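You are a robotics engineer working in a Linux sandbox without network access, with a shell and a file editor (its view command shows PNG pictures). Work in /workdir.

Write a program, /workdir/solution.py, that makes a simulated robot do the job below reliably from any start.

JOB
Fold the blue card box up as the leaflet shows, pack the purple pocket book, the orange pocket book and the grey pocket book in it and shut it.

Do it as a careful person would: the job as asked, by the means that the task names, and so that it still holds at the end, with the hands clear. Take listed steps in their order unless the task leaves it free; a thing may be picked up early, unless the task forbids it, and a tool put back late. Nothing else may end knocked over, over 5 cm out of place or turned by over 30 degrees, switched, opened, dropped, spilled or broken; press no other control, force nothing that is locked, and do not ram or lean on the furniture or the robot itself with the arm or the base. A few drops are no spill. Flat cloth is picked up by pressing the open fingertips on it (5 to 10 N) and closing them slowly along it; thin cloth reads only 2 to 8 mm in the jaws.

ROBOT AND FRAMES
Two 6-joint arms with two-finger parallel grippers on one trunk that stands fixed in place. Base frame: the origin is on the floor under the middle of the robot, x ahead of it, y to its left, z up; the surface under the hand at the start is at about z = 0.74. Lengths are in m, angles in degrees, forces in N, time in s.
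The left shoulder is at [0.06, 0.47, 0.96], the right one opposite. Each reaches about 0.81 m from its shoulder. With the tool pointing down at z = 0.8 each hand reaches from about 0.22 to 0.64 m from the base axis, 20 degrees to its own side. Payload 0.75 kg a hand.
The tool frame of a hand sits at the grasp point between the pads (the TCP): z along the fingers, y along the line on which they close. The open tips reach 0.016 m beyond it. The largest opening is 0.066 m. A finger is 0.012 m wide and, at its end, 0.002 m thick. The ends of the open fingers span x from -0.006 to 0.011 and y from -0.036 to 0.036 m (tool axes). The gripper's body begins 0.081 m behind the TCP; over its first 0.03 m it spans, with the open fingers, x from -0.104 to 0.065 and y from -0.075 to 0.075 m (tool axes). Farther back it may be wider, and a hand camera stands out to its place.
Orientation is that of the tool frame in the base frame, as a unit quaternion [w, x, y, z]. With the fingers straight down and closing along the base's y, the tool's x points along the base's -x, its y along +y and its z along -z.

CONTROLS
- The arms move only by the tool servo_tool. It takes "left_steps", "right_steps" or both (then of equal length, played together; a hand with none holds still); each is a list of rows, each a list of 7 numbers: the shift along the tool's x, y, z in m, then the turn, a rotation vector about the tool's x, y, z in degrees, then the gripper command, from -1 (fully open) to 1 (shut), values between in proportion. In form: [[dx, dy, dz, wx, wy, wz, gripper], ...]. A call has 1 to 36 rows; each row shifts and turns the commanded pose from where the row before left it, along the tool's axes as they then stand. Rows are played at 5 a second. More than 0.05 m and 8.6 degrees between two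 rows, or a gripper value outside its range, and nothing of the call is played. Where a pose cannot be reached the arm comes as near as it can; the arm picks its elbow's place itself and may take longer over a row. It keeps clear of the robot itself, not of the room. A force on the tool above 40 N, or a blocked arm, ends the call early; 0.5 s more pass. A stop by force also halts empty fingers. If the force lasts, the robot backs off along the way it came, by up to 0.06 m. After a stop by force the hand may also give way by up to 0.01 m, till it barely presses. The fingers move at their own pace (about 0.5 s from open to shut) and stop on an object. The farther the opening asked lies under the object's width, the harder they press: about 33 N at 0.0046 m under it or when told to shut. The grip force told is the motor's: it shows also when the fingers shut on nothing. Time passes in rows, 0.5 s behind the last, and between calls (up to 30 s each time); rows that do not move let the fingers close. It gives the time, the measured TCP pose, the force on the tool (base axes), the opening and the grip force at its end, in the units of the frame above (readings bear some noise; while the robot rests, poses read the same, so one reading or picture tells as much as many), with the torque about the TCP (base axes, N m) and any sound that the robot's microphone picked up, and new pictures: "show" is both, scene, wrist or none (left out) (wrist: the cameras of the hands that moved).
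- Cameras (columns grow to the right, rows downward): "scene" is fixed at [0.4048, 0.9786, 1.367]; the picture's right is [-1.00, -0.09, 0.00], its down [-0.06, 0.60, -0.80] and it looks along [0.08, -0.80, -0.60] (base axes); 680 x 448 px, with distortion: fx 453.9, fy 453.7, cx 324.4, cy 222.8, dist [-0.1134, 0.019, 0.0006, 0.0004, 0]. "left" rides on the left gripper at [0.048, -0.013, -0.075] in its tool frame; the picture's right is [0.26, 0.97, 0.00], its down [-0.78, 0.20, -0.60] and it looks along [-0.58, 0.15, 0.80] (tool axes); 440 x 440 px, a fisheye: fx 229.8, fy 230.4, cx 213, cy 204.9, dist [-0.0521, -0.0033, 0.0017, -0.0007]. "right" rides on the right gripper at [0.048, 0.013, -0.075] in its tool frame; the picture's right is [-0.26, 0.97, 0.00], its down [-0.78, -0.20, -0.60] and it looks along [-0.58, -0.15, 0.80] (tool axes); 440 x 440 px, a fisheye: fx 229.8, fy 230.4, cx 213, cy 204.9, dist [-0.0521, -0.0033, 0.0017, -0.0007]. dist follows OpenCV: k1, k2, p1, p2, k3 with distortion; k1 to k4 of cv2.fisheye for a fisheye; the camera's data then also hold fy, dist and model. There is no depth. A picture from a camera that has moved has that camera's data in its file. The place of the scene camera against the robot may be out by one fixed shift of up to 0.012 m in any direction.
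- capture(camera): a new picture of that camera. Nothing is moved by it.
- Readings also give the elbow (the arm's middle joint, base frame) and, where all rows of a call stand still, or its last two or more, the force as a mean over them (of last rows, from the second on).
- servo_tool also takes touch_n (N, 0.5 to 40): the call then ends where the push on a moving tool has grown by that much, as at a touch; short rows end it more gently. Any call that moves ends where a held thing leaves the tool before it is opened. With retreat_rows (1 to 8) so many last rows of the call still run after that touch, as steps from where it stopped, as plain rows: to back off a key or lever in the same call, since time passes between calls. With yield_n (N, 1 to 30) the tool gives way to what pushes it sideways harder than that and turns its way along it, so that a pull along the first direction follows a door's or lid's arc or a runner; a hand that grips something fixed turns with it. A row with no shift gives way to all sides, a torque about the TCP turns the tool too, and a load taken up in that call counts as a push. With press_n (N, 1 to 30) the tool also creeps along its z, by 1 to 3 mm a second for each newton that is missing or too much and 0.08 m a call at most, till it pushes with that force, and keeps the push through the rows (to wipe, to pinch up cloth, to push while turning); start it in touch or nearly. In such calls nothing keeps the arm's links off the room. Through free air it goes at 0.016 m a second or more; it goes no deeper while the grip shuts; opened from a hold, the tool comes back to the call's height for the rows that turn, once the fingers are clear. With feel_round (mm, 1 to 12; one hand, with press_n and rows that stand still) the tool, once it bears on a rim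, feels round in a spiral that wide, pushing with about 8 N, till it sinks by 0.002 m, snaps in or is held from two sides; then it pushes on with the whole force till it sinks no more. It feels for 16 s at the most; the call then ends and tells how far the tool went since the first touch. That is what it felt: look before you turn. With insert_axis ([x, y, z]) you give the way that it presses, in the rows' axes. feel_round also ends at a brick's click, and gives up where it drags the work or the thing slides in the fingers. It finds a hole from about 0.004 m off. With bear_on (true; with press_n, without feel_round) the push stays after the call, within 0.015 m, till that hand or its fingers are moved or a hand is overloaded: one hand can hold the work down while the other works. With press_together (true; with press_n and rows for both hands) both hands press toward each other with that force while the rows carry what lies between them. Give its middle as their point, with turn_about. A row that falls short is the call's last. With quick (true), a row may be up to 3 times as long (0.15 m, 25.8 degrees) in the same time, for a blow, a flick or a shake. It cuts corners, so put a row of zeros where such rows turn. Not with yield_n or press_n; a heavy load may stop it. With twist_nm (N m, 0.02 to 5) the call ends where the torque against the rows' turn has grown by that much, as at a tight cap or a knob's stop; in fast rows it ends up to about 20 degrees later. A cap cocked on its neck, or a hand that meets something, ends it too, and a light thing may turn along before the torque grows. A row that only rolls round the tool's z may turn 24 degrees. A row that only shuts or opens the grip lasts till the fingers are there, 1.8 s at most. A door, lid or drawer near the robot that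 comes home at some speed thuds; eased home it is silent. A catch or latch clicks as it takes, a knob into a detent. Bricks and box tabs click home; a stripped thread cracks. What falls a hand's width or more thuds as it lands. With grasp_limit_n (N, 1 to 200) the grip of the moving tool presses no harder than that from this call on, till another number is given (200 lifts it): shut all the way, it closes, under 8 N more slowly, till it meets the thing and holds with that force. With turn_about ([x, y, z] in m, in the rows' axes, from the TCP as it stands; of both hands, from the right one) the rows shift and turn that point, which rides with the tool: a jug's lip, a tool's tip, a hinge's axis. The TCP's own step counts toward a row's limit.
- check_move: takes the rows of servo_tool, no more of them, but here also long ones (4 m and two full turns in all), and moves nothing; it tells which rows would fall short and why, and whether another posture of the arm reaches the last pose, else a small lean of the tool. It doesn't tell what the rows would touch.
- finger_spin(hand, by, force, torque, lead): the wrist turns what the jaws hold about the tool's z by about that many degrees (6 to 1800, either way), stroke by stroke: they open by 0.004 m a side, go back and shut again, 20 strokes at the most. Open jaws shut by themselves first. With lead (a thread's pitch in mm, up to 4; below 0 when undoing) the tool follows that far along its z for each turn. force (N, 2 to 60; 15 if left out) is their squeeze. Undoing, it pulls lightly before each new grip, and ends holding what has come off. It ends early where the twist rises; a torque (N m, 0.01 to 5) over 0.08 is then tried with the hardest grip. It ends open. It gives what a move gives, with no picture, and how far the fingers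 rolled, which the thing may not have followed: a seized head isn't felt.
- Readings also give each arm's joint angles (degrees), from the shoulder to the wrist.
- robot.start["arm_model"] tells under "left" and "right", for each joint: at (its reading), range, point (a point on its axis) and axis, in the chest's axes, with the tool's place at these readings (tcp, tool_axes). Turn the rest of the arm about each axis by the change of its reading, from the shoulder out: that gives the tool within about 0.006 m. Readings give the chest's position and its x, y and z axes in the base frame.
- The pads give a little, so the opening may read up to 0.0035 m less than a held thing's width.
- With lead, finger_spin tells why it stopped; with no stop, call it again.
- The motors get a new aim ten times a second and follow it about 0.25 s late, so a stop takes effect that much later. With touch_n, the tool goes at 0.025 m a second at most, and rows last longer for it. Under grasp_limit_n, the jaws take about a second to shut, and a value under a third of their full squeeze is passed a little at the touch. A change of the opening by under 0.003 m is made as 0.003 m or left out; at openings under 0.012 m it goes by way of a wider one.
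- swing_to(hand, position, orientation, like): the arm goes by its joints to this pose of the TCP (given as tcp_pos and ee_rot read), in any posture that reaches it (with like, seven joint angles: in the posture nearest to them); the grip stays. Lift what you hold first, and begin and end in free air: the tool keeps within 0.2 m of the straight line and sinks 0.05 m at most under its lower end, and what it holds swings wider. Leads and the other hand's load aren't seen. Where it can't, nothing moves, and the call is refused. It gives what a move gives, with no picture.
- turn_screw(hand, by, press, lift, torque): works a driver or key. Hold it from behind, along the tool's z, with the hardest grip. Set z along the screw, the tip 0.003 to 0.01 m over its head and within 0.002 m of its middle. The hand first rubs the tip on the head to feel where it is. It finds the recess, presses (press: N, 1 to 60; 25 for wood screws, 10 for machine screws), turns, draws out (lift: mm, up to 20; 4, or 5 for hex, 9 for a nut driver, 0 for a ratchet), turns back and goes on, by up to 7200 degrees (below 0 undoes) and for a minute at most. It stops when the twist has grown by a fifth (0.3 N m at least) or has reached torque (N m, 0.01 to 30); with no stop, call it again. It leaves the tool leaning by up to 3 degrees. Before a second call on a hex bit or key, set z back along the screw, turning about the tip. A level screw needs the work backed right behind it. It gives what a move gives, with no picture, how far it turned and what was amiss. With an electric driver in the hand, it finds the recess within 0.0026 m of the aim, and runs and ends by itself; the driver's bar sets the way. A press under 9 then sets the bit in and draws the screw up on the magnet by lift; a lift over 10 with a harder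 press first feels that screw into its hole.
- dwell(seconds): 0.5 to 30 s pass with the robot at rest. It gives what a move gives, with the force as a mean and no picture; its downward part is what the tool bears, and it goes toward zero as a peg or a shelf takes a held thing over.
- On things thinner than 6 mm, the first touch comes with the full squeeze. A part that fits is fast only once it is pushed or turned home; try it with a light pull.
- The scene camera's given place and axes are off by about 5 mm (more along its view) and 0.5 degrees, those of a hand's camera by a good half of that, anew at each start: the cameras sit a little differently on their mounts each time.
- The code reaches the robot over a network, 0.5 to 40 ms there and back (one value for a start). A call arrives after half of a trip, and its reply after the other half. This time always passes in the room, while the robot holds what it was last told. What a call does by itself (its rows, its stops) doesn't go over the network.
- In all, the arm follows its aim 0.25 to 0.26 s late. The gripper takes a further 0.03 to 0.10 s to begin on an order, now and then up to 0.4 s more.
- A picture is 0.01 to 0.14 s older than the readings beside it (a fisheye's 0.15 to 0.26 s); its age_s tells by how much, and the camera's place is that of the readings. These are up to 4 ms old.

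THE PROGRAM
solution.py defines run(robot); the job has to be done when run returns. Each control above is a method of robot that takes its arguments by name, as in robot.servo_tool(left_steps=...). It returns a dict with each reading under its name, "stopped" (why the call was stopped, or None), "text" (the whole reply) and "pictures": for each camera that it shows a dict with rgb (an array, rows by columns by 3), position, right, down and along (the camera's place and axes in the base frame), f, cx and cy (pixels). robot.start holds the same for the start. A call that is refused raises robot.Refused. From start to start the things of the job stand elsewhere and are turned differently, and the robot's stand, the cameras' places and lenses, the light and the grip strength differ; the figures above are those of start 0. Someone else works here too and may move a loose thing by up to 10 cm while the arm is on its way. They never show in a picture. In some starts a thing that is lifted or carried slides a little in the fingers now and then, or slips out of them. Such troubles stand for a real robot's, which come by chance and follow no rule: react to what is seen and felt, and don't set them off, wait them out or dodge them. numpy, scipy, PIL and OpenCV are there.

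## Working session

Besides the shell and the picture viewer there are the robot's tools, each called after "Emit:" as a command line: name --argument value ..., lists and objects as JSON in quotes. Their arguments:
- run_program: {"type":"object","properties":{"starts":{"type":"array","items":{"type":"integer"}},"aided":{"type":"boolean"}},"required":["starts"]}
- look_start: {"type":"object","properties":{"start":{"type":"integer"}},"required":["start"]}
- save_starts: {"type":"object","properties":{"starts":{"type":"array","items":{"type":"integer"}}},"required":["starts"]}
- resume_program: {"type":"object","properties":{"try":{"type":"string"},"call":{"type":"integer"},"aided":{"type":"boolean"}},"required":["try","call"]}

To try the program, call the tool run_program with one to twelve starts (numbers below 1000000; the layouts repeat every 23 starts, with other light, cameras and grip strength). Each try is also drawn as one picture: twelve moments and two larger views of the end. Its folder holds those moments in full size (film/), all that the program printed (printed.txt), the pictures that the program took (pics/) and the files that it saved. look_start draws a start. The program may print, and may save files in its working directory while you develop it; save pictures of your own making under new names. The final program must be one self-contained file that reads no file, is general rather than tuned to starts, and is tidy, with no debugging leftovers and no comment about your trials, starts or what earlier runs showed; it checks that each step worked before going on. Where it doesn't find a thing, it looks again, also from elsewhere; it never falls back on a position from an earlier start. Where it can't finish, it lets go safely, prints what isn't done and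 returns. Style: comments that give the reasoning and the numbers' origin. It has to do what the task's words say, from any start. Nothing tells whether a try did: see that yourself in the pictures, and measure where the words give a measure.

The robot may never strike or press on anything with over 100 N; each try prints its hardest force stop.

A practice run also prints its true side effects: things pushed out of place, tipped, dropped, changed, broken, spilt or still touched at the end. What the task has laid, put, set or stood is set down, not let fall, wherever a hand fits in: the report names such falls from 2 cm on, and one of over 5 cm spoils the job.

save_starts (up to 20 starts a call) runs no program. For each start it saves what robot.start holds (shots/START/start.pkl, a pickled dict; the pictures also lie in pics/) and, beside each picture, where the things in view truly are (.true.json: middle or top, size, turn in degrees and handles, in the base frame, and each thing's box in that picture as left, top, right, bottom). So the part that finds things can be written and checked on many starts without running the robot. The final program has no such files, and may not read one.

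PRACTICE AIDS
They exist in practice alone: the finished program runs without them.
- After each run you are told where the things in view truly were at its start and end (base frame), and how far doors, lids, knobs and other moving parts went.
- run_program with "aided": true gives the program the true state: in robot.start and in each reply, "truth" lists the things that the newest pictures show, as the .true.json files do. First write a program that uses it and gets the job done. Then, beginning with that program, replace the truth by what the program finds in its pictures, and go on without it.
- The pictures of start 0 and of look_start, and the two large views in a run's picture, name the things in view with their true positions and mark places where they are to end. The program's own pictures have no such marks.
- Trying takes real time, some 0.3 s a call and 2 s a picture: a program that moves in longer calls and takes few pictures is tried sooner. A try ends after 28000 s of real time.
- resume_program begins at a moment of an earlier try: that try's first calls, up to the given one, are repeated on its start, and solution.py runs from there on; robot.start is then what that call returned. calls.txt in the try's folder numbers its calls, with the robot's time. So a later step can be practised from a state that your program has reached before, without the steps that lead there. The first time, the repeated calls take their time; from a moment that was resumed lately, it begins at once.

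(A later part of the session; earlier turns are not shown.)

```bash
cd /workdir && wc -l src/*.py && cat src/70_fold.py
```

```text
   130 src/10_base.py
   328 src/20_arm.py
    63 src/30_cam.py
    82 src/35_box.py
   149 src/40_blank.py
    68 src/45_books.py
   176 src/50_survey.py
   221 src/60_bench.py
   258 src/65_move.py
   379 src/70_fold.py
   176 src/75_pack.py
    22 src/90_run.py
  2052 total
# --------------------------------------------------------------------------------------- folding

def rest_angle(held):
    """Where a crease springs back to from the angle at which it was held for some seconds."""
    return 0.664 * (held - 14)


def leaning_in(point, lean, back, headings):
    """Poses of the right hand, leaning in low over the box's right side, its jaws one above the other.

    The back of the lower finger lies on the point, `back` from its tip. With a heading over 0 the hand
    comes more from behind."""
    return [tool_at(point, rot_z(heading) @ rot_y(lean) @ axes(-Z, -X), TIP - (0, 2 + 0.42 * back, back)) for heading in headings]


class Folder(Mover):
    """The folds, all made with the left hand."""

    @staticmethod
    def beyond_edge(crease, way, out, lift=0):
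        """The pose with the outer fingertip on the table, `out` from a crease, and the other clear of the card."""
        return crease @ tool_at((out, 0, lift - CARD / 2), rot_y(5) @ axes(-Z, way * X), TIP + Y * way * WIDE / 2)

    def meet_edge(self, crease, way, out):
        """Feel for the table well beyond a flat panel's edge, then draw the fingertip in until it nudges the blank.

        Returns the crease's frame as it then lies, and the height at which the table was felt."""
        # The finger comes down wide, since a folded panel may stand on that edge.
        self.approach(self.beyond_edge(crease, way, out + 18, 6), WIDE)
        self.play([(self.beyond_edge(crease, way, out + 7, 4), None)], speed=4)
        self.play([(self.beyond_edge(crease, way, out + 7), None)], speed=1.5)
        self.play([(self.beyond_edge(crease, way, out + 7), None)], -4 * Z)
        floor = self.fingertips(way)[2]
        # A fingertip that bears on the table sticks to it.
        self.play([(self.beyond_edge(crease, way, out + 5, floor + 1), None)], speed=1)
        self.play([(self.beyond_edge(crease, way, out - 5, floor + 0.6), None)], -3 * crease[:3, 0], speed=2)
        return crease @ pose(p=(apply(inverse(crease), self.fingertips(way))[0] - out) * X), floor

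    def stroke(self, name, goal, rim, farthest, count):
        """Bend a crease towards an angle: one finger holds the card down before it, the other takes
        the far edge of the panel `rim` and is rocked up over the first.

        The holding finger stays within `farthest` of the crease. Returns the angle reached, or 0 after a slip."""
        arm, crease = self.use(self.left), self.box.crease(name)
        if name in SIDES:
            # A side that lies far from the shoulder is worked on near its closer end.
            away = apply(inverse(self.box.place @ crease), arm.shoulder)[1]
            crease = crease @ pose(p=np.sign(away) * np.clip(abs(away) - 430, 0, 40) * Y)
        # From above, a panel that is raised by less than 16 degrees cannot be told from a flat one.
        if self.box.angles[name] < 16:
            self.box.angles[name] = 0
        out, _, height = apply(inverse(crease), self.box.edge(rim))
        height = max(height, 0)
        length, angle, flat = np.hypot(out, height), atan2(height, out), height < 6
        stand = WIDE - out if flat else np.clip(WIDE - 5 - max(0, out) - 1.5 * sin(angle), 5, farthest)

        def bend(tilt):
            return tilt + np.degrees(np.arcsin(min(1, (height + stand * sin(tilt)) / length)))

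        def span(tilt, bent):
            return stand * cos(tilt) + length * cos(bent - tilt) - 2.5 * sin(tilt)

        def tool(way, tilt, opening, lift=0):
            # The holding fingertip rolls back a little as the hand rocks.
            return crease @ tool_at((-stand - 1.8 - 0.07 * max(tilt, 0), 0, 1.3 + lift), rot_y(-tilt) @ axes(-Z, way * X),
                                    TIP - Y * way * (opening / 2 + 1.8))

        top = 45 if angle < 42 else 35
        while bend(top) > goal and top > 10:
            top -= 1
        # At the top the jaws close further, until the edge would meet the holding finger.
        goal = min(goal, top + 88 + np.degrees(np.arcsin(min(1, (stand * cos(top) - 2.5 * sin(top) - 1.3) / length))))
        closed = (stand * sin(goal) + 1.5 + 2.3 * cos(goal)) / sin(goal - top) if goal > top + 90 else span(top, goal)
        closed = max(closed, 12.5)
        pinch = max(span(top, bend(top)) - 12, closed, 30, stand * cos(top) + 12)
        way = self.reach(lambda w: [tool(w, 0, WIDE, 80), *[self.beyond_edge(crease, w, out + 18)] * int(flat),
                                    *(tool(w, t, WIDE) for t in np.linspace(0, top, 4)), tool(w, top, 20)],
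                         pressed=apply(crease, [(0, 0, 0), (-stand, 0, 0)]))
        outward, first = crease[:3, 0], 0
        if flat:
            crease, floor = self.meet_edge(crease, way, out)
            self.rep("met %.1f" % floor, crease)
            # The hand rocks until the outer fingertip just leaves the table; then the other bears all the load.
            for low in np.arange(-2.9, 0, 0.3):
                self.play([(tool(way, low, WIDE), None)], -15 * Z, turn_speed=1.2)
                if self.fingertips(way)[2] > floor + (-0.1, -0.3, 0.1, -0.5)[count % 4]:
                    break
            # The jaws are told to close by so little that a holding finger which slips does not get to the crease.
            self.play([(tool(way, low, WIDE), 56)], -15 * Z - 2 * outward, rest=5, grasp_limit_n=5)
            o1 = arm.gap()
            stand = arm.gap() - out
            crease = crease @ pose(p=(arm.gap() - WIDE) * X)
            # Only friction lifts the edge. Rather than squeeze harder, the hand drags at the blank as
            # hard as the table lets it; and it goes slowly, so that the crease has time to give.
            first = 21
            self.play([(tool(way, 0, span(0, angle)), None)], -25 * Z - 3 * outward, turn_speed=1.2)
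            self.play([(pose(p=-0.2 * min(t, 14) * outward) @ tool(way, t, span(t, bend(t))), None)
                       for t in (0, 0, 2, 4, 6, *np.linspace(8, first, 27))], -25 * Z - 6.5 * outward, grasp_limit_n=9)
            self.rep("%s %.1f o=%.1f O=%.1f" % (name, low, o1, span(first, bend(first))), crease)
            slipped = arm.gap() < 57.5
        else:
            self.approach(tool(way, 0, WIDE, 4), WIDE)
            self.play([(tool(way, 0, WIDE), None)], speed=1.5)
            self.play([(tool(way, 0, WIDE), None)], -11 * Z)
            self.play([(tool(way, 0, max(span(0, angle), pinch)), pinch)], -11 * Z, rest=6, grasp_limit_n=5)
            self.play([(tool(way, 0, max(span(0, angle), pinch)), None)], -21 * Z)
            slipped = False
        if slipped:
            top, reached = first, 0
        else:
            press, reached = -21 * Z - 3 * outward, bend(top)
            # Squeezed hard, a panel with a second crease in it would buckle at that one.
            squeeze = 6 if not flat else 9 if rim == name else 7
            tilts = np.linspace(first, top, 16 if angle < 42 else 8)
            self.play([(tool(way, t, max(span(t, bend(t)), pinch)), pinch) for t in tilts], press, grasp_limit_n=squeeze)
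            free = arm.gap() < pinch + 2
            self.rep("%s top %d d=%.0f O=%.1f" % (name, top, stand, span(top, reached)), crease)
            if free and height > 15:
                reached = goal
                if pinch > closed + 3:
                    self.play([(tool(way, top, o), o) for o in np.arange(closed, pinch - 3, 4)[::-1]], press, rest=1, grasp_limit_n=15)
                    self.rep("closed g=%.0f end=%.1f" % (goal, closed), crease)
            elif free:
                # Card that was low still resists at the top, unless the finger has slipped off its edge.
                reached = 0
            if reached:
                self.wait(6 if free else 3)
        openings = np.arange(WIDE, max(12, arm.gap() + 3), -6)[::-1]
        self.play([(tool(way, top, min(WIDE, arm.gap() + 4)), None)] + [(tool(way, top, min(WIDE, o + 6)), o) for o in openings], -12 * Z)
        self.play([(tool(way, t, WIDE), WIDE) for t in np.linspace(top, 0, 8)], -6 * Z, turn_speed=7)
        self.play([(tool(way, 0, WIDE, lift), None) for lift in (6, 70)], speed=20)
        return reached

    def fold(self, name, goal, least, rim=None, farthest=46):
        """Bend a crease stroke by stroke, over to `goal`, until it stays at `least` or beyond."""
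        for count in range(24):
            if self.box.angles[name] >= least:
                return
            reached = self.attempt(self.stroke, name, goal, rim or name, farthest, count)
            if reached:
                self.box.angles[name] = max(self.box.angles[name], rest_angle(reached))
            loose = {name: np.arange(0, self.box.angles[name] + 13 if reached else 121, 3)}
            if name.endswith("side") and reached and reached > 150:
                # Bent right over, a side presses its ears on the walls, which bends them back.
                self.box.angles.update({ear: -32 for ear in PANELS if PANELS[ear][0] == name})
            # A low panel's angle shows best from straight above, a steep one's from over the box's middle.
            self.see(loose, apply(self.box.crease(name), X * (20 if self.box.angles[name] < 45 else -75)))
            if reached == goal:
                goal += np.clip(least + 2 - self.box.angles[name], 3, 8)
        if self.box.angles[name] < least - 4:
            raise Failed("the %s does not stay folded" % name)

    def fold_sides(self):
        """The nearer side comes first: once it stands, the blank can be turned by it."""
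        for side in sorted(SIDES, key=lambda side: np.linalg.norm(apply(self.box.place, self.box.edge(side)) - self.left.shoulder)):
            self.fold(side, 163, 89)
            self.mark(side)

    def turn_ear(self, name, goal):
        """Take an ear by its faces and swing it in."""
        arm, (side, outward, crease, _) = self.use(self.left), PANELS[name]
        upward, start = PANELS[side][1], self.box.angles[name]

        def tool(way, angle, lift=0, ease=0, upright=90):
            # Meanwhile the side leans out, so that the ear's tip clears the card and the slots in it.
            box = self.box.folded({side: upright - 6 * ease, name: angle})
            T = box.frame(name) @ tool_at(upward * (137 + lift) + outward * (crease + depth(name) - 17) + Z * CARD / 2, axes(-upward, way * Z))
            # The hand leans so as to press the side's far end on the table, against the box's turning along.
            pitch = np.cross(outward, Z) * (5 if "back" in name else 3) * ease
            return about(upward * 106.5 + outward * 64, rot(pitch)) @ T

        way = self.reach(lambda w: [tool(w, start, 60), *(tool(w, start + (goal - start) * u, 0, u ** 0.5) for u in np.linspace(0, 1, 7))])
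        self.approach(tool(way, start, 22), 30)
        self.play([(tool(way, start), None)], speed=8)
        self.play([(tool(way, start), 0)], rest=2, grasp_limit_n=200)
        self.rep(name + " grip")
        if 1 < arm.gap() < 4:
            self.play([(tool(way, start + (goal - start) * u, 0, u ** 0.5), None) for u in np.linspace(0, 1, 26)[1:]])
            self.rep("turned")
            self.wait(5)
            self.box.angles[name] = rest_angle(goal)
            self.play([(tool(way, goal + (rest_angle(goal) - goal) * u, 0, 1 - u), None) for u in np.linspace(0, 1, 9)[1:]], turn_speed=8.4)
            self.rep("back")
            # The side stays where it is left, so it is tipped in until the ear sits on the base and slips in the jaws.
            self.play([(tool(way, rest_angle(goal), upright=97), None)], turn_speed=2, rest=5)
            self.rep("in")
        self.let_go(arm)

    def fold_ear(self, name):
        side, outward = PANELS[name][:2]
        for _ in range(5):
            camera = self.see({side: np.arange(70, 101, 2), name: np.arange(-45, 100, 3)}, outward * 70 + PANELS[side][1] * 50)
            if self.box.angles[name] > 10:
                angle = find_cut_edge(camera, self.box, name, np.arange(10, 120))
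                say(name, angle)
                self.box.angles[name] = angle or 45
                if self.box.angles[name] > 80:
                    return
            self.attempt(self.turn_ear, name, 151)
        raise Failed("the %s does not stay folded" % name)

    def fold_ears(self):
        for corner in ("right front", "right back", "left back", "left front"):
            self.fold_ear(corner + " ear")

    def raise_front(self):
        """Get the front wall to stay half up, with its top bent over."""
        for count in range(16):
            if self.box.angles["front wall"] > 44:
                return
            if self.box.angles["front wall"] < 16:
                # Only with its top out of the way do the jaws span the wall.
                self.fold("wall top", 143, 81, "inner wall", 36)
            reached = self.attempt(self.stroke, "front wall", 95, "front wall", 5, count)
            if reached:
                self.box.angles["front wall"] = rest_angle(reached)
            # A steeper wall with its top less bent has much the same outline, so only likely angles are tried.
            self.see({"front wall": np.arange(0, rest_angle(reached or 95) + 6, 3), "wall top": np.arange(0, 121, 3)}, (0, -20, 0))
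        raise Failed("the front wall does not stay up")

    def hold(self, left, holds):
        """Hold the box still for a move of the left hand, and return the best way round for that.

        The right hand presses down on a wall in one of the poses `holds`."""
        options = [(way, hold) for way in (1, -1) for hold in holds if all(hands_apart(T, hold) > 18 for T in left(way))]
        way, hold = self.reach(lambda option: left(option[0]), options,
                               lambda option: [option[1], up(60) @ option[1]], [apply(holds[0], TIP) * (1, 1, 0)])
        arm = self.use(self.right)
        self.approach(up(9) @ hold, 0, arm)
        self.play([(hold, 0)], arm=arm, speed=3)
        # It also bears inwards, where the ears prop the wall.
        for share in (0.3, 0.6, 0.8, 1, 1.2):
            self.play([(pose(p=-1.5 * share * X) @ hold, 0)], -20 * share * Z, arm=arm)
            if self.link.reply["right_contact_force"][2] > 18:
                break
        self.rep("hold", arm=arm)
        return way

    def roll(self):
        """Push the front wall upright with one finger, wrap its top over the ears with the other, and pinch it flat."""
        arm, start = self.left, self.box.angles["front wall"]
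        # The wall pushes back with about 5 N, which would turn the box if it were far from the holding hand.
        x = 35

        def tool(way, outer, lean, opening):
            return tool_at((x, *outer), rot_x(lean) @ axes(-Z, way * Y), TIP - Y * way * opening / 2), opening

        def pushing(way, wall, off=0):
            return tool(way, (-65.5 - 48 * cos(wall) - off, 48 * sin(wall) - 9), 0, WIDE)

        def wrapping(way, bend):
            far = np.interp(bend, (110, 150), (39, 47))
            inner = vec(-57.2 + far * sin(bend) - 1.5 * cos(bend), 49 + far * cos(bend) + 1.5 * sin(bend))
            outer = vec(-65, min(39, inner[1]))
            return tool(way, outer, atan2(*(inner - outer)[::-1]), np.linalg.norm(inner - outer))

        way = self.hold(lambda w: [up(80) @ pushing(w, start, 7)[0], pushing(w, start, 7)[0], wrapping(w, 53)[0], wrapping(w, 170)[0]],
                        leaning_in((106.5, 25, 49.6), 56, 14, (-25, -8, 10, 30, 50)))
        self.approach(up(55) @ pushing(way, start, 7)[0], WIDE)
        self.play([pushing(way, start, 7)], speed=10)
        for share, walls in enumerate(np.linspace(start, 90, 9).reshape(3, 3), 1):
            self.play([pushing(way, wall) for wall in walls], 1.5 * share * Y, speed=4, grasp_limit_n=200)
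        self.rep("push")
        if self.fingertips()[2] > 42.5:
            raise Stopped("the finger rode up on the front wall")
        press = 4.5 * Y - 2 * Z
        self.play([tool(way, (-65.5, 39), 42, WIDE)], press, turn_speed=3)
        self.rep("lean")
        # The jaws are quicker than the arm, so they follow it a row later.
        self.play([(tool(way, (-65.5, 39), 42, opening)[0], min(WIDE, opening + 3.5)) for opening in np.linspace(WIDE, 50, 6)], press)
        self.rep("over")
        if self.link.reply["left_grasp_force"] > 8:
            raise Stopped("the finger caught on the inner wall's edge")
        for share, bends in enumerate(np.linspace(53, 152, 24).reshape(4, 6)):
            self.play([wrapping(way, bend) for bend in bends], press - 3 * share * Z, speed=5)
            self.rep("wrap")
        for _ in range(4):
            # At this opening the inner fingertip passes the inner wall's edge and comes down on the base.
            self.play([tool(way, (-65.5, 4.5), -3, 31.5)], press - 7 * Z, rest=1)
            rolled = self.pinch(way, x)
            if rolled:
                break
        if rolled:
            self.box.angles.update({name: 90 for name in PANELS if name.endswith(("side", "front ear", "front wall"))})
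            self.box.angles.update({"wall top": 72, "inner wall": 106})
        self.let_go(arm)
        return rolled

    def pinch(self, way, x):
        """Pinch the inner wall against the outer one. Returns whether they now lie together.

        The tabs scrape over the base with about all the force that the jaws have. Rocking the hand
        makes the inner finger lift them a little."""
        def tool(height, lean, opening):
            return tool_at((x, -65.5, height), rot_x(lean) @ axes(-Z, way * Y), TIP - Y * way * opening / 2)

        # The double wall reads 8.4 mm with the tabs over their slots, and 9.3 mm with them on the slots' edges.
        for n in range(6):
            gap = self.left.gap()
            T = tool(5.5, 2 * n - 3, gap - 5) if gap > 15 else tool(6 + n, 0, 9)
            self.play([(T, 0)], rest=3, grasp_limit_n=200)
            self.rep("shut")
            if self.left.gap() < 8.7:
                break
        together = 6 < self.left.gap() < 11.5
        # Its creases drive the inner wall down into the slots, once the jaws ease enough to let it slide.
        for squeeze in (200, 20, 14, 10, 7) if together else ():
            clicks = self.link.clicks
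            self.play([(tool(5, 0, 8.3), 0)], -2 * Z, rest=6, grasp_limit_n=squeeze)
            self.rep("ease")
            if self.link.clicks > clicks:
                break
        return together

    def seat_tabs(self):
        """Pinch the double wall once more, over each tab."""
        arm = self.use(self.left)

        def tool(way, x, height):
            return tool_at((x, WALL_MIDDLE, height), axes(-Z, way * Y))

        way = self.reach(lambda w: [tool(w, x, height) for x in (-40, 40) for height in (90, 5)])
        for x in (-40, 40):
            self.approach(tool(way, x, 62), 30)
            self.play([(tool(way, x, 5), None), (tool(way, x, 5), 14)], speed=8, rest=2)
            self.pinch(way, x)
            self.let_go(arm)

    def press_ridge(self):
        """Press the wall's top flat. Returns how high it then stands."""
        arm = self.use(self.left)

        def tool(way, height):
            return tool_at((0, WALL_MIDDLE + 3, height), axes(-Z, way * X))

        way = self.reach(lambda w: [tool(w, 100), tool(w, 50)], pressed=[(0, -64, 0)])
        self.approach(tool(way, 59), WIDE)
        self.play([(tool(way, 52), None)], speed=2)
        for force in (8, 16, 23):
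            self.play([(tool(way, 51), None)], -force * Z, rest=2)
        self.rep("ridge")
        self.wait(2)
        height = apply(arm.pose(), TIP)[2] - TABLE
        self.play([(tool(way, lift), None) for lift in (57, 100)])
        return height

    def lock_front(self):
        """Roll the front wall over the ears, until its two tabs have clicked into their slots."""
        for attempt in range(4):
            clicks = self.link.clicks
            if self.box.angles["front wall"] < 80:
                self.raise_front()
                self.mark("front")
                # A roll that fails leaves the sides leaning out, and then the wall would lever the ears inwards.
                for side in SIDES if attempt else ():
                    with suppress(Failed):
                        self.attempt(self.slide, [self.box.place] * 2, 0, [side])
                self.attempt(self.roll)
                self.see({"front wall": np.arange(0, 91, 2)}, (0, 0, 0))
                self.mark("rolled")
            if self.box.angles["front wall"] > 80:
                if self.link.clicks < clicks + 2:
                    self.attempt(self.seat_tabs)
                height = self.attempt(self.press_ridge)
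                self.box.angles.update({"wall top": 90, "inner wall": 90})
                self.see({"front wall": np.arange(30, 91, 2)}, (0, 0, 0))
                # With its tabs in the slots the wall is 51 mm high, and 2.5 mm more if they stand on the base.
                if self.box.angles["front wall"] > 80 and height and (height < 52 or self.link.clicks >= 2):
                    self.box.angles["front wall"], self.locked = 90, True
                    return
        raise Failed("the front wall does not lock")

    def fold_lid_edges(self):
        """The wings must stay just beyond square to pass inside the side walls; the flap is bent further as it is tucked in."""
        for wing in ("left lid wing", "right lid wing"):
            self.fold(wing, 156, 88)
        self.fold("lid flap", 100, 52)
```

```bash
cd /workdir && cat src/10_base.py src/20_arm.py src/35_box.py
```

```text
import copy
import re
from collections import deque
from contextlib import suppress

import cv2
import numpy as np
from scipy.ndimage import map_coordinates
from scipy.spatial.distance import cdist
from scipy.spatial.transform import Rotation

# Lengths are in mm and angles in degrees throughout; only the robot's calls use metres.
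TABLE = 740.0
X, Y, Z = np.eye(3)


class Failed(Exception):
    """A step that did not work and cannot be repaired."""


class Stopped(Failed):
    """A move that the robot cut short."""


def vec(*values):
    return np.array(values, float)


def unit(v):
    return np.asarray(v, float) / np.linalg.norm(v)


def sin(a):
    return np.sin(np.radians(a))


def cos(a):
    return np.cos(np.radians(a))


def atan2(y, x):
    return np.degrees(np.arctan2(y, x))


def wrap(a):
    return (a + 180.0) % 360.0 - 180.0


def rot_x(a):
    c, s = cos(a), sin(a)
    return np.array([[1, 0, 0], [0, c, -s], [0, s, c]])


def rot_y(a):
    c, s = cos(a), sin(a)
    return np.array([[c, 0, s], [0, 1, 0], [-s, 0, c]])


def rot_z(a):
    c, s = cos(a), sin(a)
    return np.array([[c, -s, 0], [s, c, 0], [0, 0, 1]])


def rot(turn):
    return cv2.Rodrigues(np.radians(np.asarray(turn, float)))[0]


def turn_of(R):
    return np.degrees(Rotation.from_matrix(R).as_rotvec())


def pose(R=np.eye(3), p=(0, 0, 0)):
    T = np.eye(4)
    T[:3, :3], T[:3, 3] = R, p
    return T


def up(height):
    return pose(p=Z * height)


def inverse(T):
    return pose(T[:3, :3].T, -T[:3, :3].T @ T[:3, 3])


def apply(T, points):
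    return np.asarray(points, float) @ T[:3, :3].T + T[:3, 3]


def about(point, R):
    """The turn R about a point."""
    return pose(R, point - R @ point)


def on_table(x, y, yaw):
    return pose(rot_z(yaw), (x, y, TABLE))


def yaw_of(T):
    return atan2(T[1, 0], T[0, 0])


def blend(A, B, u):
    turn = turn_of(A[:3, :3].T @ B[:3, :3])
    return pose(A[:3, :3] @ rot(turn * u), A[:3, 3] + (B[:3, 3] - A[:3, 3]) * u)


def apart(A, B):
    """Distance and angle between two poses."""
    return np.linalg.norm(A[:3, 3] - B[:3, 3]), np.linalg.norm(turn_of(A[:3, :3].T @ B[:3, :3]))


def axes(z, y):
    """Orientation with the given z axis and, as nearly as may be, the given y axis."""
    z = unit(z)
    y = unit(np.asarray(y, float) - z * (z @ y))
    return np.column_stack([np.cross(y, z), y, z])


def gauss_newton(residuals, x, rounds=5, robust=3.0):
    """Least squares on whitened residuals; those beyond `robust` sigma count less and less."""
    x = np.array(x, float)
    for n in range(rounds):
        e = residuals(x)
        J = np.column_stack([(residuals(x + d) - e) / 1e-3 for d in 1e-3 * np.eye(len(x))])
        w = 1 / (1 + (e / robust) ** 2) if n > 1 else np.ones(len(e))
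        x -= np.linalg.solve(J.T @ (J * w[:, None]), J.T @ (w * e))
    return x


# ------------------------------------------------------------------------------------------ arms

# Link lengths and joint ranges as robot.start["arm_model"] gives them. The upper arm is cranked.
UPPER_ARM, CRANK, FOREARM, HAND = 305.85, 11.227, 300.0, 199.7
JOINT_MIN = vec(-175, -104, 2, -175, -105, -175)
JOINT_MAX = vec(175, 70, 178, 175, 126, 175)
STRETCHED = 604.2    # from shoulder to wrist with the elbow bent by 20 degrees
WIDE = 66.0
# The middle of a fingertip's end in the tool frame, and the corner of it that the camera sees,
# which lies 1.8 mm outside the gripping face.
TIP = vec(2.3, 0, 16.5)
TIP_CORNER = vec(7.4, 1.8, 17.0)
# Friction makes each joint rest this far behind its command; at the shoulder it grows with the
# load. Shoulder and elbow also sag under the arm's weight (degrees, and degrees per N m).
PLAY = vec(0.12, 0.05, 0.38, 0.2, 0.26, 0.2)
PLAY_PER_LOAD = vec(0, 0.09, 0, 0, 0, 0)
SAG_PER_LOAD = vec(0, 0.1, 0.1, 0.3, 0.3, 0)
GIVE = vec(0.5, 0.22, 0.25, 0.6, 0.6, 0)

DOWN = axes(-Z, Y)


def tool_at(point, R, local=TIP):
    """The tool pose with orientation R that puts a point of the tool at a given place."""
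    return pose(R, np.asarray(point, float) - R @ local)


def finger(side, opening, margin=0):
    """Points round a finger, in the tool frame. It grows wider and thicker towards the hand."""
    return np.array([(TIP[0] + x * (7 + 22 * u + margin), side * (opening / 2 + y), TIP[2] + margin - 97 * u)
                     for u in np.linspace(0, 1, 5) for x in (-1, 1) for y in (-margin, 3 + 39 * u + margin)])


# The gripper's body with its camera, the rail on which the fingers run, and the wrist.
BODY = np.array([(x, y, z) for x in (-104, 65) for y in (-30, 30) for z in (-70, -111)]
                + [(x, y, -95) for x in (-12, 12) for y in (-77, 77)] + [(x, y, -230) for x in (-40, 40) for y in (-40, 40)])
HAND_POINTS = np.vstack([finger(-1, WIDE), finger(1, WIDE), BODY])
HAND_SOLID = np.vstack([finger(-1, 0), finger(1, 0), np.mgrid[-104:66:13, -24:25:12, -111:-69:13.6].reshape(3, -1).T,
                        np.mgrid[-12:13:12, -77:78:11, -111:-94:16].reshape(3, -1).T, np.mgrid[-40:41:20, -40:41:20, -270:-110:20].reshape(3, -1).T])
# The robot's own stand reaches this far forward and this high.
STAND_FRONT, STAND_TOP = 180.0, 845.0


def hands_apart(A, B):
    """The room between two hands."""
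    return cdist(apply(A, HAND_SOLID), apply(B, HAND_SOLID)).min()


class Arm:
    """One arm: its kinematics, the errors of its readings, and moves that allow for friction."""

    def __init__(self, link, name):
        self.link, self.name = link, name
        self.sign = 1 if name == "right" else -1
        self.shoulder = vec(60, -470 * self.sign, 960)
        self.offsets = np.zeros(6)      # true joint angles minus their readings
        self.bias = np.zeros((2, 6))    # lag not yet in the model, moving down and moving up
        self.opening = link.reply[name + "_opening"] * 1000
        self.take_stock()
        picture = link.robot.start["pictures"][name]
        self.given_mount = inverse(self.forward(self.reading())) @ Camera(picture).pose
        self.mount = self.given_mount

    def take_stock(self):
        """Reckon the robot's command, on which all rows build. At the start and after a stop, it is
        the pose from which the arm has just settled."""
        self.aim = self.reading()                  # the joint readings that the last row was to bring
        self.heading = vec(0, 0.4, 0.4, 0, 0, 0)   # the way each joint last moved
        self.checks = 0                            # how often this reckoning has been checked since
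        self.command = self.aim - self.lag(self.aim)
        self.sent = self.forward(self.command)

    def chain(self, q):
        """The tool's pose, the elbow, the wrist and the six joint axes."""
        turret = rot_z(self.sign * q[0])
        elbow = self.shoulder + UPPER_ARM * (turret @ rot_y(q[1] + CRANK))[:, 2]
        forearm = turret @ rot_y(q[1] + q[2])
        wrist = elbow + FOREARM * forearm[:, 2]
        rolled = forearm @ rot_z(self.sign * q[3])
        R = rolled @ rot_y(q[4]) @ rot_z(self.sign * q[5])
        joint_axes = np.array([self.sign * Z, turret[:, 1], turret[:, 1],
                               self.sign * forearm[:, 2], rolled[:, 1], self.sign * R[:, 2]])
        return pose(R, wrist + HAND * R[:, 2]), elbow, wrist, joint_axes

    def forward(self, q):
        return self.chain(q)[0]

    def joints(self, T, near=None):
        """Joint angles for a tool pose, elbow up; None if it is too far away."""
        w = T[:3, 3] - HAND * T[:3, 2] - self.shoulder
        d = np.linalg.norm(w)
        if not 20 < d < UPPER_ARM + FOREARM - 0.1:
            return None
        yaw, slope = atan2(w[1], w[0]), atan2(np.hypot(w[0], w[1]), w[2])
        upper = slope - np.degrees(np.arccos((UPPER_ARM**2 + d * d - FOREARM**2) / (2 * UPPER_ARM * d)))
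        fore = slope + np.degrees(np.arccos((FOREARM**2 + d * d - UPPER_ARM**2) / (2 * FOREARM * d)))
        M = (rot_z(yaw) @ rot_y(fore)).T @ T[:3, :3]
        pitch = np.degrees(np.arccos(np.clip(M[2, 2], -1, 1)))
        roll, spin = self.sign * atan2(M[1, 2], M[0, 2]), self.sign * atan2(M[2, 1], -M[2, 0])
        first = [self.sign * yaw, upper - CRANK, fore - upper + CRANK]
        options = [vec(*first, roll, pitch, spin), vec(*first, roll + 180, -pitch, spin + 180)]
        if near is None:
            return options[0]
        return min((near + wrap(q - near) for q in options), key=lambda q: np.abs(q - near).sum())

    def ease(self, poses):
        """The room, in degrees or mm, that is left at the tightest pose of a path; below 0 it fails."""
        room, q = np.inf, None
        for T in poses:
            q = self.joints(T, q)
            if q is None:
                return -100.0
            hand = apply(T, HAND_POINTS)
            stand = np.maximum(hand[:, 0] - STAND_FRONT, hand[:, 2] - STAND_TOP).min()
            # The elbow and the wrist also keep away from their stretched, singular postures.
            room = min(room, stand, *(q - JOINT_MIN), *(JOINT_MAX - q), q[2] - 20, q[4] - 12)
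            if room < 0:
                break
        return room

    def reading(self):
        """The joint readings, sharpened with the TCP position, which is told more finely."""
        reply = self.link.reply
        q = np.delete(np.array(reply[self.name + "_joint angles"], float), 2)
        T, elbow, wrist, joint_axes = self.chain(q)
        pivots = np.array([self.shoulder, self.shoulder, elbow, wrist, wrist, wrist])
        J = np.radians(np.cross(joint_axes, T[:3, 3] - pivots)).T
        miss = np.array(reply[self.name + "_tcp_pos"]) * 1000 - T[:3, 3]
        return q + np.linalg.solve(J.T @ J + 4 * np.eye(6), J.T @ miss)

    def pose(self):
        """Where the tool truly is."""
        return self.forward(self.reading() + self.offsets)

    def gap(self):
        return self.link.reply[self.name + "_opening"] * 1000

    def holds_book(self):
        return self.opening == 0 and self.gap() > 45

    def lag(self, q, push=(0, 0, 0)):
        """Reading minus command for joints that have come to rest while the fingertips push with a force."""
        T, elbow, wrist, joint_axes = self.chain(q)
        pivots = np.array([self.shoulder, self.shoulder, elbow, wrist, wrist, wrist])
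        contact = (joint_axes * np.cross(apply(T, TIP) - pivots, -vec(*push) / 1000)).sum(1)
        load = np.zeros(6)
        # Upper arm, forearm and hand: rough masses in kg, their centres, the joints that bear them.
        for mass, centre, n in ((0.8, 0.3 * self.shoulder + 0.7 * elbow, 2),
                                (0.75, 0.45 * elbow + 0.55 * wrist, 3),
                                (0.9, wrist + T[:3, :3] @ vec(-20, 0, 80), 6)):
            load[:n] += (joint_axes * np.cross(centre - pivots, -0.00981 * mass * Z)).sum(1)[:n]
        bias = self.bias[0] * (1 - self.heading) / 2 + self.bias[1] * (1 + self.heading) / 2
        return SAG_PER_LOAD * load + GIVE * contact - self.heading * (PLAY + PLAY_PER_LOAD * np.abs(load + contact)) + bias

    def commands(self, stops, speed, turn_speed, push):
        """Joint and grip commands that take the true tool through (pose, opening) stops.

        Speeds are per row."""
        here, steps = self.forward(self.aim + self.offsets), []
        for goal, opening in stops:
            self.opening = self.opening if opening is None else opening
            distance, angle = apart(here, goal)
            count = int(max(1, np.ceil(distance / speed - 0.01), np.ceil(angle / turn_speed - 0.01)))
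            for n in range(1, count + 1):
                q = self.joints(blend(here, goal, n / count), self.aim + self.offsets)
                if q is None:
                    raise Failed("a pose is out of the %s arm's reach" % self.name)
                change = q - self.offsets - self.aim
                # A joint that has next to nothing to do stays put, held by its friction.
                moves = np.abs(change) > 0.05
                self.heading = np.where(moves, np.sign(change), self.heading)
                self.aim = self.aim + change * moves
                steps.append((self.aim - self.lag(self.aim, push), self.grip()))
            here = goal
        return steps

    def grip(self):
        return float(np.clip(1 - 2 * self.opening / WIDE, -1, 1))

    def rows_to(self, command, grip):
        """The robot rounds each row to 0.1 mm and 0.01 degrees; unless that is tracked, the command drifts."""
        self.command, goal, rows = command, self.forward(command), []
        distance, angle = apart(self.sent, goal)
        for parts in np.arange(max(1, np.ceil(distance / 49), np.ceil(angle / 8.5)), 0, -1):
            step = inverse(self.sent) @ blend(self.sent, goal, 1 / parts)
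            shift, turn = step[:3, 3].round(1), turn_of(step[:3, :3]).round(2)
            self.sent = self.sent @ pose(rot(turn), shift)
            rows.append([float(v) for v in (*shift / 1000, *turn, grip)])
        return rows

    def follow(self, stops, speed=30.0, turn_speed=6.0, rest=0, push=(0, 0, 0), **options):
        """Play a path through (pose, opening) stops while the fingertips push with a force."""
        holding, steps = self.holds_book(), self.commands(stops, speed, turn_speed, push)
        steps += steps[-1:] * rest
        while steps:
            rows, done = [], []
            for count, step in enumerate(steps):
                if len(rows) > 33:
                    break
                rows += self.rows_to(*step)
                done += [count + 1] * (len(rows) - len(done))
            reply = self.link.call("servo_tool", **{self.name + "_steps": rows}, **options)
            stopped = reply["stopped"]
            if not stopped and "out of reach" in reply["text"]:
                self.take_stock()
                raise Stopped("the %s arm fell short of a pose" % self.name)
            if stopped:
                planned = self.aim, self.heading
                self.take_stock()
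                if "left the tool" not in stopped or holding:
                    raise Stopped("the %s arm was %s" % (self.name, stopped))
                # Card that slides off a finger also ends a call, which does no harm: the path goes on from that row.
                self.aim, self.heading = planned
                row = re.search(r"row (\d+)", stopped)
                done = done[:int(row.group(1))] if row else done
            steps = steps[done[-1]:]

    def learn_lag(self):
        """After moves through free air, the mean error belongs to the reckoned command and the rest to the lag."""
        q = self.reading()
        self.checks += 1
        self.command = self.command + (q - self.command - self.lag(q)) / self.checks
        self.sent = self.forward(self.command)
        left = np.clip(q - self.command - self.lag(q), -0.5, 0.5)
        for j, way in enumerate(self.heading):
            if way:
                self.bias[int(way > 0), j] += 0.6 * left[j]
                self.bias[int(way < 0), j] += 0.15 * left[j]
        self.aim = q

    def move(self, goal, opening=None, within=None, **options):
        """Go straight to a pose; with `within`, correct until the fingertips are that near."""
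        # The last stretch is slow, or the joints overshoot and stick anywhere within their play.
        here = self.forward(self.aim + self.offsets)
        distance, angle = apart(here, goal)
        share = 1 / max(distance / 3, angle / 0.7, 1)
        ease = [(blend(here, goal, 1 - n * share), opening) for n in (4, 1) if n * share < 1]
        self.follow(ease + [(goal, opening)], **options)
        self.learn_lag()
        for _ in range(4 if within else 0):
            if np.linalg.norm(apply(self.pose(), TIP) - apply(goal, TIP)) < within:
                break
            self.follow([(goal, None)])
            self.learn_lag()

    def here(self):
        """The pose that the last move was to bring."""
        return self.forward(self.aim + self.offsets)

    def raised(self, T, height):
        """A pose lifted until its fingertips are this far over the table, and drawn in if too far out."""
        T = up(max(0, TABLE + height - apply(T, TIP)[2])) @ T
        wrist = T[:3, 3] - HAND * T[:3, 2] - self.shoulder
        excess = np.hypot(*wrist[:2]) - np.sqrt(STRETCHED ** 2 - wrist[2] ** 2)
        return pose(p=-max(0, excess) * unit(wrist * (1, 1, 0))) @ T

    def rise(self, height, opening=None):
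        if opening or apply(self.here(), TIP)[2] < TABLE + height - 1:
            self.follow([(self.raised(self.here(), min(h, height)), opening) for h in np.arange(60, height + 60, 60)])

    def travel(self, goal, opening=None):
        """Swing to a pose joint by joint, the fingertips never below the lower end of the way."""
        here = self.here()
        start, end = self.aim + self.offsets, self.joints(goal)
        if end is None:
            raise Failed("a pose is out of the %s arm's reach" % self.name)
        floor = min(apply(here, TIP)[2], apply(goal, TIP)[2]) - TABLE
        stops = [here]
        for u in np.linspace(0, 1, 141):
            T = self.raised(self.forward(start + (end - start) * u), floor)
            distance, angle = apart(stops[-1], T)
            if distance > 35 or angle > 5.5:
                stops.append(T)
        self.follow([(T, opening) for T in stops[1:] + [goal]], speed=48, turn_speed=8.4)

    def view_pose(self, target, distance, across):
        """The most upright pose that puts a point in the picture's clear part, beyond the fingers.

        The jaws lie along `across`; None if there is no such pose."""
        tangent = unit(np.cross(target - self.shoulder, Z))
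        for lean in range(0, 51, 10):
            options = [tool_at(target, rot(tangent * lean) @ axes(-Z, way * np.asarray(across)), vec(8, 0, distance))
                       for way in (1, -1)]
            options = [T for T in options if self.ease([T]) > 5]
            if options:
                return min(options, key=lambda T: np.abs(self.joints(T) - self.aim).max())
        return None

    def go(self, goal, height, opening=None):
        """Rise to a height over the table, unless the goal is near, and swing to above the goal."""
        here = self.here()
        if apart(here, goal)[1] > 12 or np.linalg.norm((apply(here, TIP) - apply(goal, TIP))[:2]) > 12:
            self.rise(height)
            self.travel(self.raised(goal, height), opening)

    def park(self):
        """High in front of its own shoulder the arm is out of the other's way."""
        self.go(tool_at((280, self.shoulder[1], TABLE + 280), DOWN), 200)

    def look(self):
        """A picture from the hand's camera, placed where the calibration puts it."""
        # The picture is up to 0.26 s old, so the arm first comes fully to rest.
        reply = self.link.call("servo_tool", show="wrist", **{self.name + "_steps": [[0.0] * 6 + [self.grip()]]})
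        camera = Camera(reply["pictures"][self.name])
        camera.joints = self.reading()
        camera.opening = reply[self.name + "_opening"] * 1000
        camera.pose = self.pose() @ self.mount
        # In strong light the fingers look brown, so they are blacked out.
        camera.rgb = camera.raw.copy()
        for side in (-1, 1):
            pixels = camera.project(finger(side, camera.opening, 3), self.mount)
            cv2.fillConvexPoly(camera.rgb, cv2.convexHull(pixels.astype(np.int32)), (0, 0, 0))
        return camera


class Link:
    """The robot's calls, keeping the latest readings and counting the clicks that are heard."""

    def __init__(self, robot):
        self.robot, self.reply, self.clicks = robot, robot.start, 0

    def call(self, control, **arguments):
        reply = getattr(self.robot, control)(**arguments)
        self.reply = {**self.reply, **reply}
        self.clicks += sum(sounds.count("click") for sounds in re.findall("heard:.*", reply["text"]))
        return reply


# ------------------------------------------------------------------------------- the box's model

def mirrored(half):
    return half + [(-x, y) for x, y in half[::-1]]


# Each panel of the flat blank: the panel it hangs on, the way out from its crease, the crease's
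# distance from the box's middle, and its outline. All were measured in hand camera pictures.
PANELS = {
    "base": (None, None, 0, mirrored([(106.5, -64), (106.5, 64)])),
    "front wall": ("base", -Y, 64, mirrored([(106.2, -112.1), (106.2, -64)])),
    "wall top": ("front wall", -Y, 112.1, mirrored([(104.2, -118.9), (106.2, -112.1)])),
    "inner wall": ("wall top", -Y, 118.9, mirrored([(101, -165.3), (104.2, -118.9)])),
    "back wall": ("base", Y, 64, mirrored([(106.2, 64), (106.2, 112.1)])),
    "lid": ("back wall", Y, 112.1, mirrored([(102.2, 112.1), (102.2, 230)])),
    "lid flap": ("lid", Y, 230, mirrored([(96.3, 230), (86.3, 269.1)])),
}
for hand, sign in (("left", -1), ("right", 1)):
    for part, parent, outward, crease, outline in (
            ("side", "base", sign * X, 106.5, [(106.5, -60.8), (154.8, -60.8), (154.8, 60.8), (106.5, 60.8)]),
            ("front ear", hand + " side", -Y, 60.8,
             [(109.8, -120.7), (143.5, -120.7), (153, -100), (153, -60.8), (109.8, -60.8)]),
            ("back ear", hand + " side", Y, 60.8, [(110, 60.8), (152.8, 60.8), (152.8, 95.3), (143.2, 116), (110, 116)]),
            ("lid wing", "lid", sign * X, 102, [(102, 117.5), (115, 122.4), (126.7, 134.7), (137.2, 151.8),
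                                                (142, 164.5), (142, 207.8), (102, 222.8)])):
        PANELS[hand + " " + part] = (parent, outward, crease, [(sign * x, y) for x, y in outline[::sign]])
SIDES = ("left side", "right side")
WALL_MIDDLE = -60.7    # y of the middle of the double front wall, once it is rolled


def depth(name):
    """From a panel's crease to its far edge."""
    _, outward, crease, outline = PANELS[name]
    return (np.array(outline) @ outward[:2]).max() - crease


class Box:
    """Where the box lies and how far each crease is folded. All methods work in the box frame."""

    def __init__(self, place, angles=None):
        self.place = place
        self.angles = {**dict.fromkeys(PANELS, 0.0), **(angles or {})}

    def folded(self, angles):
        """A copy with some creases at other angles."""
        return Box(self.place, {**self.angles, **angles})

    def frame(self, name):
        """Takes a panel's points from the flat blank to where they now are."""
        parent, outward, crease, _ = PANELS[name]
        if parent is None:
            return np.eye(4)
        fold = rot(vec(outward[1], -outward[0], 0) * self.angles[name])
        return self.frame(parent) @ about(outward * crease + Z * CARD / 2, fold)

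    def crease(self, name):
        """A frame on a crease: x out along the unfolded panel, z out of the card's inner face.

        On a wing it lies opposite the straight part of the wing's edge."""
        parent, outward, crease, _ = PANELS[name]
        R = np.column_stack([outward, np.cross(Z, outward), Z])
        return self.frame(parent) @ pose(R, outward * crease + Z * CARD / 2 + Y * 186 * name.endswith("wing"))

    def edge(self, name):
        """A point on a panel's far edge."""
        _, outward, crease, _ = PANELS[name]
        return apply(self.frame(name), outward * (crease + depth(name)) + Z * CARD / 2)

    def lid_angle(self):
        """0 with the lid flat on the table, 180 with the box shut."""
        return self.angles["back wall"] + self.angles["lid"]

    def corners(self):
        """For each panel, the corners of both its faces."""
        return [apply(self.frame(name), [(x, y, z) for z in (0, CARD) for x, y in panel[3]])
                for name, panel in PANELS.items()]

    def rim(self):
        """Points along all the panels' edges."""
        return np.vstack([apply(self.frame(name), RIMS[name][0, ::4]) for name in PANELS] + self.corners())
```

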